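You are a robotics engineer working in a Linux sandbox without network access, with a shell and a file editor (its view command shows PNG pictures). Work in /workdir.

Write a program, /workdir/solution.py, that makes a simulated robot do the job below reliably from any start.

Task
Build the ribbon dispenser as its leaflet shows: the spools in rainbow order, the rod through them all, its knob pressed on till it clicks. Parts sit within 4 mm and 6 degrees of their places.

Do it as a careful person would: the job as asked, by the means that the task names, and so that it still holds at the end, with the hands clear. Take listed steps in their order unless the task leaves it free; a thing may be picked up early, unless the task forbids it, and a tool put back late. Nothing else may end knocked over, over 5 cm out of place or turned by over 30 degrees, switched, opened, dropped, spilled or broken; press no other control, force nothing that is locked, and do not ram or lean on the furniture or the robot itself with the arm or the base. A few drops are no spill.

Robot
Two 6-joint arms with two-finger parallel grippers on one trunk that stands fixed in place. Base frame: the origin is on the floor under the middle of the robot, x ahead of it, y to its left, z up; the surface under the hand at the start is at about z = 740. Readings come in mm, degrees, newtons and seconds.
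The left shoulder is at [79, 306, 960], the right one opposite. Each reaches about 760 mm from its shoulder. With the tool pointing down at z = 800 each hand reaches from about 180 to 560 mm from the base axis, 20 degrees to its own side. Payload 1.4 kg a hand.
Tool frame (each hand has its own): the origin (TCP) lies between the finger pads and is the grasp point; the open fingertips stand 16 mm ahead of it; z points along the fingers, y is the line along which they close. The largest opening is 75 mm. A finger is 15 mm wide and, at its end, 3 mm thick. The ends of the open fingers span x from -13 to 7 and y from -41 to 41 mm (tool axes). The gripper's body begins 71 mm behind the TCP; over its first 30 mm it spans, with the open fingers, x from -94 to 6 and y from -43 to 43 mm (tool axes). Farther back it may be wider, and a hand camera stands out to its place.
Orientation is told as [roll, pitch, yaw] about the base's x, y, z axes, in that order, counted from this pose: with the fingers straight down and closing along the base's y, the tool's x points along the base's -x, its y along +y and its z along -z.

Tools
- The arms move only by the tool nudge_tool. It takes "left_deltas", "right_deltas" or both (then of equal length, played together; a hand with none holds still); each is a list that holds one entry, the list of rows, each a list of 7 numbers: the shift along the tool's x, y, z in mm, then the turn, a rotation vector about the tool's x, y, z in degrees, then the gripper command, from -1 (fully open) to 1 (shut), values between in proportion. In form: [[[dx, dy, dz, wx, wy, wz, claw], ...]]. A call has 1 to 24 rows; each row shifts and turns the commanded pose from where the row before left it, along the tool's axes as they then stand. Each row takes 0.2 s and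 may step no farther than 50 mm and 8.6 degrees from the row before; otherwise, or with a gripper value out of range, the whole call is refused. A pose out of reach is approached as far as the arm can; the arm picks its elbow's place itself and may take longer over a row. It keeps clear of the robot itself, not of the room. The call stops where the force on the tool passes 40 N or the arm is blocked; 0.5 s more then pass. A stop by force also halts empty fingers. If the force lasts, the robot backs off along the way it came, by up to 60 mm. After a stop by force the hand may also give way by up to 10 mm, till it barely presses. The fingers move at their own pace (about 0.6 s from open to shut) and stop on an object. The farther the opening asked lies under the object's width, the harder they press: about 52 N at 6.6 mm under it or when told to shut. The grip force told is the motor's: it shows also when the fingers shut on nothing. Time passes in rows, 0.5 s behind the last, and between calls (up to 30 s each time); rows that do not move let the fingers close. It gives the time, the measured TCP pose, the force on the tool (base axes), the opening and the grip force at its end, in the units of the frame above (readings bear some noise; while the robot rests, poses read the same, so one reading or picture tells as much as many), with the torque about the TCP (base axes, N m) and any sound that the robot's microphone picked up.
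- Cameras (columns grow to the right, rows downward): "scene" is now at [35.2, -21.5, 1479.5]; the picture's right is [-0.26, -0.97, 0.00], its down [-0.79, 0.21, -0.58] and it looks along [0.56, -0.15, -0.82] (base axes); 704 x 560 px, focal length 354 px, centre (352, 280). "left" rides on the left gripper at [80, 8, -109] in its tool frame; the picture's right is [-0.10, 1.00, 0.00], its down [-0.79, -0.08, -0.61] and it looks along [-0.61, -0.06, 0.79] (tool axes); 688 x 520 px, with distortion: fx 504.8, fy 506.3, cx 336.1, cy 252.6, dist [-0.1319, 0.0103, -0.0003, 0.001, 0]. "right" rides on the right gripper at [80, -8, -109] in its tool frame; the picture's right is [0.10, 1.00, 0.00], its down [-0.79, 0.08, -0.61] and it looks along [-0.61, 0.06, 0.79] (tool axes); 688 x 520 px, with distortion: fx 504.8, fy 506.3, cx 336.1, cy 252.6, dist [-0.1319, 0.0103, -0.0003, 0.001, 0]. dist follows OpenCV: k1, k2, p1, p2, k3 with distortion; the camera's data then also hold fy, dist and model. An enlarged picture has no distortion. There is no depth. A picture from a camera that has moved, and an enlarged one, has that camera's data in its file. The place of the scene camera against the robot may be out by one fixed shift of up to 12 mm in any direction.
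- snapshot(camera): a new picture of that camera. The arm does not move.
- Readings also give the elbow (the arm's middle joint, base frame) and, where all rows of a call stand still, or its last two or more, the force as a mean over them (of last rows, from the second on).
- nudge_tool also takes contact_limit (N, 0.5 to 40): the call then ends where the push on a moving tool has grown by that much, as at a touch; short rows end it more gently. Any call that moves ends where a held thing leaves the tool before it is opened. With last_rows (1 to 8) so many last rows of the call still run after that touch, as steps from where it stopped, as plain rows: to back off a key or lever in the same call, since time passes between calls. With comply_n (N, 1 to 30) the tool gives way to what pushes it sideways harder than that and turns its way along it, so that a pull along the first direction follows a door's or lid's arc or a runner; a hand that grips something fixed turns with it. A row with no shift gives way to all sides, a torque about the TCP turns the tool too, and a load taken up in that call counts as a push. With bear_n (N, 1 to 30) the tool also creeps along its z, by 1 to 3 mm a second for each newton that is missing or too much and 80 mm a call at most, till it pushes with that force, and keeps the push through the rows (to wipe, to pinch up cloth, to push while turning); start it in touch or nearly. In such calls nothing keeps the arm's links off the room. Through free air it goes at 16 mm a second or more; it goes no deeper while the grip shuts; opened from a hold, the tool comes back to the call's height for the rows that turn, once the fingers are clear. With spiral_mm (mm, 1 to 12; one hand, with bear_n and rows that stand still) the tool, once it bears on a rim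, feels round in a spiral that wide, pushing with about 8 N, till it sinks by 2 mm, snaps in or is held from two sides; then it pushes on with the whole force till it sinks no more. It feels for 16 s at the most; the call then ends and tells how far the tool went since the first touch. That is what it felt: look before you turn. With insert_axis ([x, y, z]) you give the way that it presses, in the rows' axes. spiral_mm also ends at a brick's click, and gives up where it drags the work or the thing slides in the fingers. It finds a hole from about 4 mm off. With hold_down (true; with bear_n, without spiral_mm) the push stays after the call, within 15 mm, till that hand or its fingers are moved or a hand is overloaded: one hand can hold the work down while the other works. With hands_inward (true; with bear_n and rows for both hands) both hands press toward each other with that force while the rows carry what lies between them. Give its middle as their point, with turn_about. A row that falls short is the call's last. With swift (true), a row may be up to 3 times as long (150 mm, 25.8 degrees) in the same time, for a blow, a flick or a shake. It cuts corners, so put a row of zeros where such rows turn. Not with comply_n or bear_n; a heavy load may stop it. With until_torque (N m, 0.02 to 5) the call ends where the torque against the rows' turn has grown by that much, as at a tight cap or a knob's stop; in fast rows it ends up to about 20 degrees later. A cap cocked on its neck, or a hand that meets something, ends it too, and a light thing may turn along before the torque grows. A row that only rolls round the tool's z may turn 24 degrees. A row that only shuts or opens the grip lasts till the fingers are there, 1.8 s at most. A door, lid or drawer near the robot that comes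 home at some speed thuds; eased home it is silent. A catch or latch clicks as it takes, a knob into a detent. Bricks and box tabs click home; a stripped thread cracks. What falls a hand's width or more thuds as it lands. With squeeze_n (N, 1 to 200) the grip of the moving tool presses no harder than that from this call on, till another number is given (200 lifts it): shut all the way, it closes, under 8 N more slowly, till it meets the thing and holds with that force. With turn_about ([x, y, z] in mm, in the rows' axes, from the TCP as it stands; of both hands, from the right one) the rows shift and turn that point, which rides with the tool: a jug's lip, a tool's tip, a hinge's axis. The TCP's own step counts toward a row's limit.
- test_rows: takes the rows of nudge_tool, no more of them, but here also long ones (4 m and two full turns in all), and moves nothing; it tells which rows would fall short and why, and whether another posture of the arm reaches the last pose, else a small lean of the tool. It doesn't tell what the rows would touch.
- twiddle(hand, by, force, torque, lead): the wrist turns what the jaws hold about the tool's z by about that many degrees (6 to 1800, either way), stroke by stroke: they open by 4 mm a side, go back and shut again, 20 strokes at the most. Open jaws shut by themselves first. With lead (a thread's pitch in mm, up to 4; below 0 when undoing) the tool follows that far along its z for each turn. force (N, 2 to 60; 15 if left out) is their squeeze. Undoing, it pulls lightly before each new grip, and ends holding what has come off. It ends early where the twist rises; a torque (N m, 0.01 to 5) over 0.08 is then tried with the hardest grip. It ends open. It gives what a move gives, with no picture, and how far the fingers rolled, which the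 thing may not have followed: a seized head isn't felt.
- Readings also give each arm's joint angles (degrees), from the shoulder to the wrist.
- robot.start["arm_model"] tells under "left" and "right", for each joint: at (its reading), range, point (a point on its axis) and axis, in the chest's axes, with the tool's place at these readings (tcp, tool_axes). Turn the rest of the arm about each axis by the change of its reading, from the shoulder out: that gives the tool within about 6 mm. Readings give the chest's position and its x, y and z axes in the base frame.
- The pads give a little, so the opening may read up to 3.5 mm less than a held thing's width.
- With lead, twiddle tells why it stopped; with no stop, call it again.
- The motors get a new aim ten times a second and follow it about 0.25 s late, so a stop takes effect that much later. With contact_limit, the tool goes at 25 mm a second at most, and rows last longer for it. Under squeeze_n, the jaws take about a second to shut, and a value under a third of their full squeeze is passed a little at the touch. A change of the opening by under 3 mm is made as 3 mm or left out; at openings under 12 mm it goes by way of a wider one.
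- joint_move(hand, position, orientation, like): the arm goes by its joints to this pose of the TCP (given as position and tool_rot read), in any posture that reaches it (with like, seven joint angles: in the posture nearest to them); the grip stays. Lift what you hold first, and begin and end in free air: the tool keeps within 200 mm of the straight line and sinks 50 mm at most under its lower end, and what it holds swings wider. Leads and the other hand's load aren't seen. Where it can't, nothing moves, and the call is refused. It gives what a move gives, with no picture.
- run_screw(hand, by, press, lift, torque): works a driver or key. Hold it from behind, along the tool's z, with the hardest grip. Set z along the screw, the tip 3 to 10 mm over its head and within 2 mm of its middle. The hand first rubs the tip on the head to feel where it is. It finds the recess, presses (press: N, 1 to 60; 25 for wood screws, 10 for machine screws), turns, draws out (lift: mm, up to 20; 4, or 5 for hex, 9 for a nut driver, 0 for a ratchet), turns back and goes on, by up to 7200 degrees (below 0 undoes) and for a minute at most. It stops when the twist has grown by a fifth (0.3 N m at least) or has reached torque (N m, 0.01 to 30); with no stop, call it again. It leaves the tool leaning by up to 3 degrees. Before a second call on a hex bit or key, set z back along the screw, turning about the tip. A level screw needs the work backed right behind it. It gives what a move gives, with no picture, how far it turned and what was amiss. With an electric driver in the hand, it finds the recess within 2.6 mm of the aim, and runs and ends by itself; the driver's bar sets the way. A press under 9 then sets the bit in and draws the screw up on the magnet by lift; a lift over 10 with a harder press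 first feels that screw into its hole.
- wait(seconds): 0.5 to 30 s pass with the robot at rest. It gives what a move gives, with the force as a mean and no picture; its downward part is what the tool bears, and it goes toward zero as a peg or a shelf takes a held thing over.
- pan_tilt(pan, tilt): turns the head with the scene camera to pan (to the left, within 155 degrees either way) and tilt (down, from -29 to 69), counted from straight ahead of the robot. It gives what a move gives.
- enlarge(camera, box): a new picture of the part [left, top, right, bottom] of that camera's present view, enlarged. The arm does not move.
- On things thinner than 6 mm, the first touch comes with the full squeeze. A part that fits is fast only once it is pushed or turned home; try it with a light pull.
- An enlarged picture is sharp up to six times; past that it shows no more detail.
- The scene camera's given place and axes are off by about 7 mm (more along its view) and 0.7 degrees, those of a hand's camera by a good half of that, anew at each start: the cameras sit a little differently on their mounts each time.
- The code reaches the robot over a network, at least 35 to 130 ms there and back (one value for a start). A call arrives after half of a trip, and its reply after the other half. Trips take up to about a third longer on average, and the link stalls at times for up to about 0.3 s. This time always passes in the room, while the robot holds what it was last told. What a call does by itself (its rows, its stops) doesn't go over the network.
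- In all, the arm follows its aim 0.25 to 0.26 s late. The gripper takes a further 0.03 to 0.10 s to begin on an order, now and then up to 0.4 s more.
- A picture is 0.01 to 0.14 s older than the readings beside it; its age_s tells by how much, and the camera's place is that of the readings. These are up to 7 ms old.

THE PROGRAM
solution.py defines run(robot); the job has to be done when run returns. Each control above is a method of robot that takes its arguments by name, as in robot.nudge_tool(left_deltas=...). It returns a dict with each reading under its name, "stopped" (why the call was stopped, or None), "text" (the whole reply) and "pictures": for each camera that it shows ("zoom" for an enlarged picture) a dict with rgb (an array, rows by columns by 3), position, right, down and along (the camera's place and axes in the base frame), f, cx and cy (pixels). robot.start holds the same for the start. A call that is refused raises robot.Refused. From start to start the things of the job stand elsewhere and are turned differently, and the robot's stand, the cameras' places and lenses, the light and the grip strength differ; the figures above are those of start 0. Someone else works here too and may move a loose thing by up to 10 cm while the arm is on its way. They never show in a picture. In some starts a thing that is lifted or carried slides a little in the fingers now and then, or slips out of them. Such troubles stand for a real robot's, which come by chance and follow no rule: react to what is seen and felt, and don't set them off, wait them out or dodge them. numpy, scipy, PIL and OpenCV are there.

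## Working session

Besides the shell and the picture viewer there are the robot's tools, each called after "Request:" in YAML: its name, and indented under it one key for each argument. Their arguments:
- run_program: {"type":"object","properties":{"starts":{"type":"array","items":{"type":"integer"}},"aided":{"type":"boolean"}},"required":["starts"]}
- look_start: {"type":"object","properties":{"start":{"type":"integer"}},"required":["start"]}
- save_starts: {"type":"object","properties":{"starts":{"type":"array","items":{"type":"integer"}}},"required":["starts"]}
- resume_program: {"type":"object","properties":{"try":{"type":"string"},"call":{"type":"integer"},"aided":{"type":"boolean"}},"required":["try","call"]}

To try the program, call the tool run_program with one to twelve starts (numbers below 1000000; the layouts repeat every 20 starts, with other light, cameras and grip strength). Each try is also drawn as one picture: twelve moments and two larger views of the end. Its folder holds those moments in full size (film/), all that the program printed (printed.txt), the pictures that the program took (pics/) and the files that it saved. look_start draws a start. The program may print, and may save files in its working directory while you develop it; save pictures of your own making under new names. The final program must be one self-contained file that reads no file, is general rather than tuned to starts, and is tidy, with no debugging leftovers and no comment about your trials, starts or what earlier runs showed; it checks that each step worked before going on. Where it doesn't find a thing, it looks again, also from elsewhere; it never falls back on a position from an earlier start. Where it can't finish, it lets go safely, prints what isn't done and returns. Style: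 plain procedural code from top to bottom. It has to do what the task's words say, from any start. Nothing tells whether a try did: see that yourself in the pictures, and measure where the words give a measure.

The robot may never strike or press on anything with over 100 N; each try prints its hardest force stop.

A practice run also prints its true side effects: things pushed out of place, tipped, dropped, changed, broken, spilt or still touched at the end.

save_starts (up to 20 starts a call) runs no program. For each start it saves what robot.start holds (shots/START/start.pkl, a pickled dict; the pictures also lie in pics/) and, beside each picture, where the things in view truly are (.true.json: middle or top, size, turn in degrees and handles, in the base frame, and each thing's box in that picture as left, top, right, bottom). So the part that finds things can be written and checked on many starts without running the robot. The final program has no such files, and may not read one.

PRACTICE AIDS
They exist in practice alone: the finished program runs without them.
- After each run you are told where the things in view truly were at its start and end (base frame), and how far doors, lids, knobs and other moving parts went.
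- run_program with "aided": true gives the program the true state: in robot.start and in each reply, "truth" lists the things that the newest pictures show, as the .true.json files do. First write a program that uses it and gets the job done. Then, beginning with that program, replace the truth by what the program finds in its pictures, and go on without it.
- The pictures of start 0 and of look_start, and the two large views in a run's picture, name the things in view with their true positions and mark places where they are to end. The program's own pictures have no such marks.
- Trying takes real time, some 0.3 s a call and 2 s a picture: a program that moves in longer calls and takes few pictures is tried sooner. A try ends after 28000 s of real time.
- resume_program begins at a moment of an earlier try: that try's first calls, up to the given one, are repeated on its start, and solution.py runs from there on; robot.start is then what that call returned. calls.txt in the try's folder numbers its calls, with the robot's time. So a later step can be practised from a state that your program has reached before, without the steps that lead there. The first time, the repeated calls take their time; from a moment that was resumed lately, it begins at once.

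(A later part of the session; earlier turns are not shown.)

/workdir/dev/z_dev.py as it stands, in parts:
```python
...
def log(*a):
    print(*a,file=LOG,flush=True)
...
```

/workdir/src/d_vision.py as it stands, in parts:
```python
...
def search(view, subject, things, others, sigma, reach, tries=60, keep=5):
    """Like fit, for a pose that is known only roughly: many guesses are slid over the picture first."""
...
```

```bash
cd /workdir && cat > dev/summ.py <<'E'
"summ.py RUN: calls per step, oddities"
import sys,glob,re
import numpy as np
for d in sorted(glob.glob(f'/workdir/runs/{sys.argv[1]}_*')):
    L=open(d+'/log.txt').read().splitlines();st=[(int(m[1]),int(m[2])) for l in L for m in [re.match(r'== step (\d+) at call (\d+)',l)] if m]
    last=len(open(d+'/calls.txt').read().splitlines())
    print(d.split('/')[-1],*[b[1]-a[1] for a,b in zip(st,st[1:]+[(0,last)])])
    k=-1
    for l in L:
        m=re.match(r'== step (\d+)',l)
        if m: k=int(m[1])
        m=re.search(r'slid \[(.*?)\]',l)
        odd=m and np.abs(np.array(m[1].split(),float)).max()>float(sys.argv[2] if len(sys.argv)>2 else 3.5)
        if odd or re.search('SHORT|LOOKROUND|look \w+ 0|Trace|REMARK|SOUND(?! snap)|NOTE',l) or ('BOARD' in l and np.abs(np.array(re.search(r'\[(.*?)\]',l)[1].split(),float)).max()>4): print('    s',k,l.strip()[:170])
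E
python3 dev/summ.py 019; for s in 22 29 32 40 46 44; do echo $s; sed -n '/== step 14/,/== step 15/p' runs/019_start$s/log.txt | grep -v " view " | tail -5 | cut -c1-90,125-170; done
```

```text
019_start22 49 32 35 38 34 33 28 37 59 39 40 36 36 42 43 42 57 1
    s 3 #149 look held 1 q0.90 m[0.82 0.81] at [-4.0 -27.2 98.7 0.6 -0.5 0.5] slid [2.6 0.2 5.9 -0.5 -0.7 -0.4] w3.0 F[-2 2 -1]
    s 16 #655 look held 1 q0.90 m[0.67] at [-110.1 -268.4 5.5 -2.7 3.1 0.2] slid [-0.1 -1.1 -3.9 -2.2 2.2 -0.0] w4.9 F[-1 -0 1]
    s 16 #660 look held 1 q0.87 m[0.75 0.78] at [-38.6 -1.7 100.8 2.0 -1.0 -0.1] slid [0.0 0.6 5.7 1.5 -1.9 0.3] w4.9 F[-0 -2 -2]
019_start23 68 38 45 34 33 33 36 37 34 39 43 34 45 35 39
    s 3 #190 look held 1 q0.88 m[0.83 0.82] at [-0.1 -32.0 21.5 0.3 -1.8 0.4] slid [2.2 0.0 4.4 -0.3 2.1 -0.2] w3.0 F[-1 0 1]
    s 10 #437 look held 1 q0.89 m[0.79 0.74] at [0.3 -22.4 132.2 3.5 0.2 -0.8] slid [1.6 0.1 -2.9 0.1 -4.1 0.1] w55.2 F[1 0 0]
    s 11 #474 look held 1 q0.88 m[0.79 0.74] at [-2.3 -52.4 135.9 1.9 0.4 -0.0] slid [3.7 0.0 -2.6 0.1 -1.7 0.1] w55.2 F[-1 -0 0]
    s 12 #531 look held 1 q0.70 m[0.78 0.72] at [1.7 -74.3 57.0 5.0 -0.0 -0.2] slid [-1.7 0.4 1.1 -0.0 -4.6 0.4] w55.2 F[2 1 1]
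019_start29 28 42 37 34 38 36 33 36 44 36 36 34 41 39 40 65 160 1
    s 4 #179 look held 1 q0.92 m[0.85 0.83] at [-0.7 3.3 104.7 -0.3 1.1 -0.4] slid [1.2 -0.1 4.0 0.4 1.5 0.5] w3.1 F[-1 2 -0]
    s 11 #432 look held 1 q0.89 m[0.65 0.74] at [0.0 -52.0 128.4 -0.4 0.2 0.1] slid [3.4 0.0 5.1 -0.1 0.6 -0.2] w54.7 F[-2 -1 -0]
    s 15 #590 look held 1 q0.96 m[0.69 0.74] at [36.7 3.5 108.8 -0.7 -0.5 -0.3] slid [-3.6 0.0 2.4 0.1 0.8 -0.2] w4.8 F[-2 -1 -1]
    s 16 #773 look held 1 q0.94 m[0.71 0.68] at [-36.9 -0.5 87.7 -2.8 0.4 -0.7] slid [-0.6 -0.1 -0.6 -0.0 3.8 0.1] w5.1 F[1 0 5]
    s 16 #781 look held 1 q0.90 m[0.68 0.65] at [-36.6 -2.2 77.4 -2.7 -0.0 -0.5] slid [0.7 0.1 -0.6 0.0 3.7 -0.1] w5.1 F[-0 0 4]
    s 16 #785 look held 1 q0.86 m[0.65 0.65] at [-36.9 0.1 76.5 -3.5 -0.6 -0.4] slid [-0.4 0.1 0.0 0.0 4.0 -0.2] w5.1 F[1 0 4]
019_start32 35 28 33 33 30 28 28 35 34 40 36 36 36 40 37 135 44 1
019_start40 67 38 40 41 34 38 33 37 36 40 40 34 38 35 59 44 36 1
    s 2 #145 look held 1 q0.82 m[0.79 0.79] at [-8.5 -61.6 101.1 -0.6 1.6 0.5] slid [5.1 -0.1 -0.7 0.1 1.0 -0.5] w2.9 F[1 0 -0]
    s 13 #549 look held 1 q0.74 m[0.55 0.76] at [1.1 -213.5 116.9 0.7 0.3 0.5] slid [-4.1 0.6 5.3 0.0 0.8 -0.6] w22.6 F[-1 1 -0]
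    s 13 #552 look held 1 q0.78 m[0.69 0.76] at [-3.6 -217.2 46.0 -0.3 0.3 -0.5] slid [3.4 -0.4 -4.0 0.0 -0.2 0.4] w22.6 F[2 -2 -1]
019_start44 65 37 74 29 40 42 46 45 58 38 41 36 43 35 51 15
    s 15 #714 SHORT right[588 -129 872 88 29 -10]->[556 -66 882 94 41 -2]
019_start46 31 28 36 40 34 28 35 43 38 34 36 34 34 36 42 46 48 1
    s 7 #289 look held 1 q0.75 m[0.72 0.83] at [3.6 73.1 47.4 1.0 -0.4 -2.5] slid [3.8 -2.3 1.2 1.8 -0.3 1.8] w55.4 F[-1 0 1]
    s 15 #558 look held 1 q0.87 m[0.67] at [-159.6 -267.6 7.9 -3.3 1.2 0.3] slid [-2.5 -0.3 -6.6 -0.7 3.1 -0.2] w5.0 F[-1 0 -1]
    s 15 #563 look held 1 q0.96 m[0.72 0.72] at [37.6 0.4 100.4 3.3 -0.9 -0.9] slid [1.1 0.9 7.2 1.0 -3.3 0.1] w5.0 F[-2 -1 -1]
    s 16 #603 look held 1 q0.91 m[0.65] at [-109.4 -266.3 5.9 -3.1 -2.3 0.2] slid [-0.1 0.5 -5.4 0.5 2.3 -0.2] w5.0 F[-1 0 0]
    s 16 #608 look held 1 q0.91 m[0.74 0.73] at [-36.8 -2.5 99.2 3.0 0.1 -0.7] slid [2.0 0.6 7.1 -0.3 -3.0 0.4] w5.0 F[-6 -8 -2]
019_start50 63 31 58 40 55
    s 2 #130 LOOKROUND ('divider', 'white')
22
   #582 look held 1 q0.92 m[0.74] at [0.2 109.7 47.1 0.0 -0.3 -0.2] slid [0.1 0.0 -0.1 0.3
   #590 SOUND snap
   #592 look held 1 q0.88 m[0.69] at [0.9 108.1 46.9 -1.8 0.4 0.8] slid [0.7 0.0 -1.1 0.3 
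   #601 look free 1 q0.89 m[0.71] at [0.5 107.4 47.6 -0.6 0.4 -0.0] tool [-3.3 8.8 49.3] w
== step 15 at call 601 clock 733.1 real 903
29
   #551 look held 1 q0.93 m[0.70] at [0.6 111.2 48.0 0.1 -0.4 -0.1] slid [0.1 0.0 -0.2 -0.
   #562 SOUND snap
   #564 look held 1 q0.92 m[0.69] at [0.8 109.1 47.1 -0.8 0.3 0.3] slid [0.5 0.0 -0.3 0.4 
   #573 look free 1 q0.91 m[0.73] at [0.8 107.7 47.8 -0.3 0.3 -0.3] tool [-2.6 8.6 48.2] w
== step 15 at call 573 clock 745.5 real 853
32
   #508 look held 1 q0.94 m[0.71] at [0.2 110.7 47.3 0.1 0.0 -0.2] slid [0.0 -0.0 -0.0 0.2
   #518 SOUND snap
   #520 look held 1 q0.90 m[0.70] at [1.0 109.0 47.1 -1.0 0.9 0.9] slid [0.5 0.1 -0.4 0.1 
   #529 look free 1 q0.90 m[0.74] at [0.7 109.7 47.6 -0.6 0.8 0.1] tool [-2.1 7.2 49.7] w3
== step 15 at call 529 clock 698.0 real 802
40
   #609 look held 1 q0.89 m[0.72] at [0.6 108.3 47.3 0.3 0.0 -0.5] slid [0.0 -0.0 0.0 0.1 
   #618 SOUND snap
   #620 look held 1 q0.89 m[0.71] at [1.0 107.3 47.6 -0.8 1.2 0.3] slid [0.6 -0.0 -0.5 0.1
   #629 look free 1 q0.88 m[0.73] at [0.7 108.8 47.8 -0.5 1.1 -0.2] tool [-0.7 5.5 46.9] w
== step 15 at call 629 clock 812.2 real 960
46
   #527 look held 1 q0.93 m[0.75] at [-0.2 110.6 48.7 0.1 -0.0 -0.2] slid [0.1 0.0 -0.2 -0
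   #538 SOUND snap
   #540 look held 1 q0.91 m[0.69] at [1.2 108.9 47.5 -0.4 0.2 -0.5] slid [0.5 0.1 -0.4 0.6
   #549 look free 1 q0.89 m[0.73] at [0.8 108.6 47.7 -0.3 0.2 -0.1] tool [-1.9 8.4 53.7] w
== step 15 at call 549 clock 655.4 real 804
44
   #676 look held 1 q0.94 m[0.64] at [-0.7 111.1 48.4 0.2 -0.2 0.1] slid [0.1 0.0 -0.1 -0.
   #688 SOUND snap
   #690 look held 1 q0.88 m[0.65] at [0.1 108.5 47.3 -0.4 0.3 0.9] slid [0.5 0.1 -0.3 0.2 
   #699 look free 1 q0.90 m[0.66] at [-0.1 108.1 48.1 -0.3 0.3 0.3] tool [-2.2 6.2 50.0] w
== step 15 at call 699 clock 864.5 real 1043/workdir/dev/summ.py:14: SyntaxWarning: invalid escape sequence '\w'
  if odd or re.search('SHORT|LOOKROUND|look \w+ 0|Trace|REMARK|SOUND(?! snap)|NOTE',l) or ('BOARD' in l and np.abs(np.array(re.search(r'\[(.*?)\]',l)[1].split(),float)).max()>4): print('    s',k,l.strip()[:170])
```

```bash
cd /workdir && sed -i "s/re.search('SHORT/re.search(r'SHORT/" dev/summ.py && cat dev/sheet.py | head -30; ls runs/019_start23 | grep "v0[56]" | tail -22 | tr '\n' ' '; python3 - <<'E'
import cv2,numpy as np
ims=[cv2.imread(f'/workdir/runs/019_start23/v{n:04d}.jpg')[120:440,200:560] for n in (595,597,611,614)]
ims2=[cv2.imread(f'/workdir/runs/019_start22/v{n:04d}.jpg')[120:440,200:560] for n in (580,582)]
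ims2+=[cv2.resize(cv2.imread(f'/workdir/runs/019_start23/v{n:04d}.jpg'),(360,320)) for n in (574,575)]
cv2.imwrite('/workdir/pics/a.png',np.vstack([np.hstack(ims),np.hstack(ims2)]))
E
```

```text
import cv2,numpy as np
def sheet(ims,out,cols=3,size=(688,520),labels=None):
    t=[]
    for i,im in enumerate(ims):
        im=cv2.resize(np.ascontiguousarray(im),size,interpolation=cv2.INTER_AREA)
        if labels: cv2.putText(im,str(labels[i]),(4,16),0,0.55,(255,255,0),1)
        t.append(im)
    while len(t)%cols: t.append(np.zeros_like(t[0]))
    cv2.imwrite(out,np.vstack([np.hstack(t[i:i+cols]) for i in range(0,len(t),cols)])[:,:,::-1])
v0571.jpg v0572.jpg v0574.jpg v0575.jpg v0577.jpg v0579.jpg v0581.jpg v0583.jpg v0585.jpg v0587.jpg v0591.jpg v0593.jpg v0595.jpg v0597.jpg v0599.jpg v0601.jpg v0603.jpg v0605.jpg v0607.jpg v0609.jpg v0611.jpg v0614.jpg 
```

View /workdir/pics/a.png

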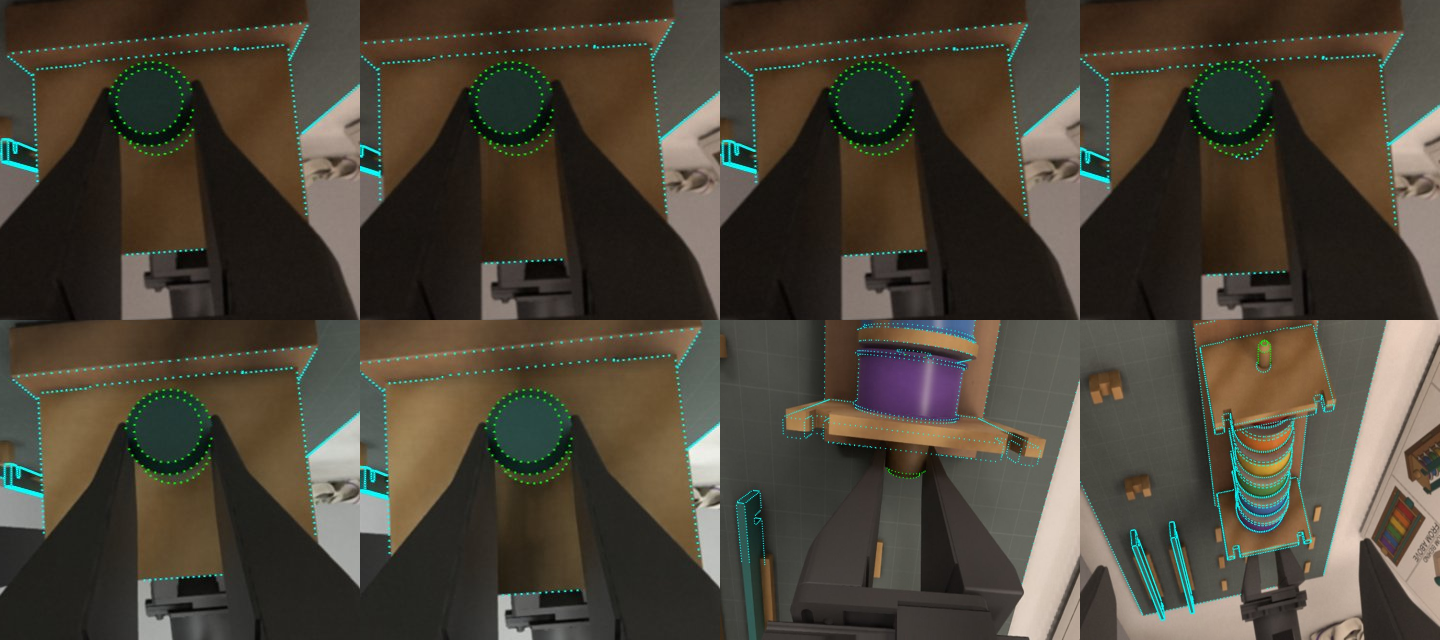

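```bash
cd /workdir && sed -n '/== step 15/,/== step 16/p' runs/019_start32/log.txt | grep -v " view " | sed -E 's/look (held|free) 1 q[0-9.]+ m\[[^]]*\] at//; s/slid \[[^]]*\]//' | cut -c1-100 | tail -38; echo; sed -n '/== step 16/,$p' runs/019_start29/log.txt | grep -v " view " | sed -E 's/look (held|free) 1 q[0-9.]+ m\[[^]]*\] at//; s/slid \[[^]]*\]//' | cut -c1-100 | tail -44
```

```text
   #537  [-160.7 -267.1 1.3 0.1 1.4 -0.0] tool [-1.6 2.5 50.1] w19.7 F[-0 1 1]
   #539  [-160.9 -267.5 1.7 0.1 2.1 0.0] tool [-0.7 -0.3 49.6] w19.7 F[-1 2 3]
   #541  [-160.8 -267.4 1.8 -0.3 1.1 -0.0] tool [0.4 -0.3 25.9] w19.7 F[-1 -1 1]
   #543  [-160.9 -267.2 0.3 0.4 1.3 -0.2]  w4.8 F[-0 1 1]
   #548  [36.7 -0.7 109.9 -0.1 0.2 0.0]  w4.8 F[7 3 -0]
   #551  [37.5 3.6 95.8 -0.2 -5.9 0.0]  w4.8 F[-1 0 -0]
   #554  [39.2 1.2 95.7 0.3 -5.9 -0.0]  w4.8 F[6 4 0]
   #558  [39.9 -1.7 87.7 -3.0 -1.4 0.4]  w4.8 F[-3 -1 2]
   #562  [39.3 -0.9 87.4 -3.0 -1.3 0.1]  w4.8 F[3 2 5]
   #566  [39.5 -3.0 90.3 -1.1 -1.2 0.1]  w4.8 F[0 -0 4]
   #570  [39.6 -2.3 88.5 -2.3 -0.9 0.2]  w4.8 F[0 -0 4]
   #574  [36.4 1.2 82.8 -0.5 -0.5 0.4]  w4.8 F[-1 -0 1]
   #578  [36.8 4.6 78.8 2.3 -0.0 0.4]  w4.8 F[1 0 4]
   #582  [37.5 3.2 79.1 2.1 -0.5 0.6]  w4.8 F[0 1 4]
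   #586  [37.6 3.8 78.3 2.5 -0.3 0.4]  w4.8 F[1 -0 5]
   #590  [36.3 4.4 79.7 1.6 -0.5 0.4]  w4.8 F[-3 -1 4]
   #593  [37.5 0.7 94.5 0.1 -6.0 0.2]  w4.8 F[-1 -1 1]
   #596  [40.2 -0.0 95.5 0.3 -6.3 0.1]  w4.8 F[0 1 1]
   #600  [36.2 -0.2 81.9 -0.1 -0.7 -0.4]  w4.8 F[-2 -1 1]
   #604  [37.4 0.4 79.1 -1.9 -0.7 -0.5]  w4.8 F[2 2 5]
   #608  [38.1 -0.3 83.0 0.5 -0.3 -0.5]  w4.8 F[-1 1 5]
   #612  [37.9 -0.1 73.7 0.9 -0.5 0.2]  w4.8 F[2 1 3]
   #615  [38.0 0.1 73.7 0.9 -0.6 0.2]  w4.8 F[-0 -0 3]
   #618  [38.0 0.1 73.6 0.8 -0.6 0.2]  w4.8 F[0 0 3]
   #621  [38.0 0.1 73.6 0.8 -0.6 0.2]  w4.8 F[-1 -0 2]
   #624  [38.0 0.2 73.6 0.8 -0.6 0.2]  w4.8 F[0 0 3]
   #627  [37.0 0.7 95.5 -0.2 -5.8 -0.2]  w4.8 F[0 0 0]
   #630  [39.5 -0.4 95.6 0.3 -6.2 0.1]  w4.8 F[0 0 0]
   #634  [36.4 0.5 82.5 0.2 -0.4 -0.2]  w4.8 F[-3 -0 2]
   #638  [37.8 1.5 81.8 -0.2 -0.6 -0.4]  w4.8 F[-0 -1 7]
   #642  [38.7 2.9 78.2 2.5 -0.4 0.2]  w4.8 F[-1 -0 4]
   #646  [38.4 0.3 74.8 1.4 0.2 0.2]  w4.8 F[2 1 4]
   #649  [38.4 0.5 74.2 1.1 -0.1 0.2]  w4.8 F[1 0 3]
   #652  [38.3 0.5 74.1 1.1 -0.1 0.2]  w4.8 F[1 -1 3]
   #655  [38.3 0.5 74.1 1.0 -0.1 0.2]  w4.8 F[1 -1 2]
   #658  [38.2 0.6 74.0 1.0 -0.1 0.3]  w4.8 F[1 -1 4]
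   #664  [37.2 0.2 72.6 -0.1 -0.9 -0.3] tool [-0.8 -7.1 63.6] w13.9 F[-4 -1 -1]
== step 16 at call 664 clock 912.1 real 1175

   #646  [-109.5 -267.7 1.5 0.2 -1.9 -0.1] tool [0.0 0.5 26.1] w19.7 F[0 1 2]
   #648  [-109.4 -268.1 2.0 0.4 -2.3 0.0]  w5.1 F[1 -0 -0]
   #653  [-38.3 3.1 105.1 -0.4 0.5 -0.2]  w5.1 F[-2 -2 0]
   #656  [-42.4 1.1 93.3 -0.5 6.5 0.2]  w5.1 F[-4 -2 -1]
   #659  [-37.5 0.5 96.1 0.4 5.5 0.2]  w5.1 F[1 1 -1]
   #662  [-41.0 1.1 94.5 0.4 6.3 0.2]  w5.1 F[0 1 1]
   #665  [-37.7 -0.2 96.5 -0.2 5.7 -0.0]  w5.1 F[4 4 2]
   #668  [-40.5 -0.2 93.6 0.1 6.3 0.1]  w5.1 F[2 2 0]
   #672  [-26.7 -2.1 83.5 0.0 -1.7 -0.3]  w5.1 F[8 5 2]
   #676  [-30.4 2.1 82.0 0.1 -1.5 -0.2]  w5.1 F[2 1 6]
   #680  [-31.3 -0.8 82.8 0.1 -0.9 -0.6]  w5.1 F[-3 -3 5]
   #684  [-34.5 -0.7 79.1 -2.1 -1.2 0.1]  w5.1 F[1 1 3]
   #688  [-32.6 -0.7 79.6 -1.9 -0.7 0.2]  w5.1 F[0 1 3]
   #692  [-34.0 2.1 78.3 -2.4 -1.3 0.1]  w5.1 F[1 1 4]
   #696  [-33.8 2.5 80.5 -1.4 -0.5 -0.5]  w5.1 F[-1 -1 2]
   #700  [-36.0 3.4 73.2 -0.6 -0.6 -0.1]  w5.1 F[-6 -4 0]
   #703  [-36.1 4.3 72.6 0.1 -0.2 -0.2]  w5.1 F[-2 -2 2]
   #706  [-36.1 3.3 72.8 0.2 -0.3 -0.2]  w5.1 F[-1 -1 0]
   #709  [-36.1 2.9 72.6 0.2 -0.4 -0.1]  w5.1 F[-1 -1 2]
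   #712  [-36.0 3.4 73.0 0.2 -0.3 -0.1]  w5.1 F[-2 -2 2]
   #715  [-36.6 3.7 99.7 -0.3 5.3 -0.2]  w5.1 F[-1 0 0]
   #718  [-40.4 -1.2 92.0 0.0 6.4 -0.0]  w5.1 F[6 3 3]
   #721  [-38.7 2.0 93.5 0.3 5.6 -0.1]  w5.1 F[2 2 0]
   #724  [-40.9 -0.7 95.4 -0.1 6.1 0.2]  w5.1 F[2 0 1]
   #727  [-38.5 0.3 98.2 0.4 5.9 -0.3]  w5.1 F[-0 0 0]
   #731  [-28.7 0.6 83.4 0.1 -1.4 0.1]  w5.1 F[2 1 3]
   #735  [-29.4 3.8 83.2 0.1 -2.1 0.2]  w5.1 F[1 -0 5]
   #739  [-29.4 2.5 83.4 0.2 -1.9 0.1]  w5.1 F[-1 -1 5]
   #743  [-30.5 4.5 83.1 0.1 -1.9 0.3]  w5.1 F[1 1 6]
   #747  [-29.5 3.7 83.8 0.2 -0.9 0.0]  w5.1 F[0 -0 6]
   #751  [-29.2 5.5 83.3 0.1 -1.9 0.2]  w5.1 F[3 3 6]
   #755  [-28.9 2.8 83.6 0.2 -1.7 0.0]  w5.1 F[2 1 4]
   #759  [-33.1 4.7 82.8 0.1 -1.4 0.3]  w5.1 F[0 -0 7]
   #763  [-30.4 3.9 82.5 0.2 -1.1 -0.4]  w5.1 F[1 -1 6]
   #766  [-38.7 1.5 94.1 -0.2 5.8 0.5]  w5.1 F[-0 0 1]
   #769  [-39.1 0.8 96.0 0.2 6.1 -0.1]  w5.1 F[3 1 1]
   #773  [-36.9 -0.5 87.7 -2.8 0.4 -0.7]  w5.1 F[1 0 5]
   #777  [-37.8 -1.5 77.8 -2.6 -0.0 -0.3]  w5.1 F[2 1 2]
   #781  [-36.6 -2.2 77.4 -2.7 -0.0 -0.5]  w5.1 F[-0 0 4]
   #785  [-36.9 0.1 76.5 -3.5 -0.6 -0.4]  w5.1 F[1 0 4]
   #789  [-35.7 0.1 72.2 -0.6 0.2 0.0]  w5.1 F[0 0 2]
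   #792  [-35.6 0.6 71.3 -0.3 -0.7 -0.1]  w5.1 F[-0 -1 4]
   #798  [-35.5 -1.3 70.5 -0.1 -0.2 -0.1] tool [-1.3 -6.7 61.6] w13.9 F[-0 -0 -1]
== step 17 at call 798 clock 1115.3 real 1408
```

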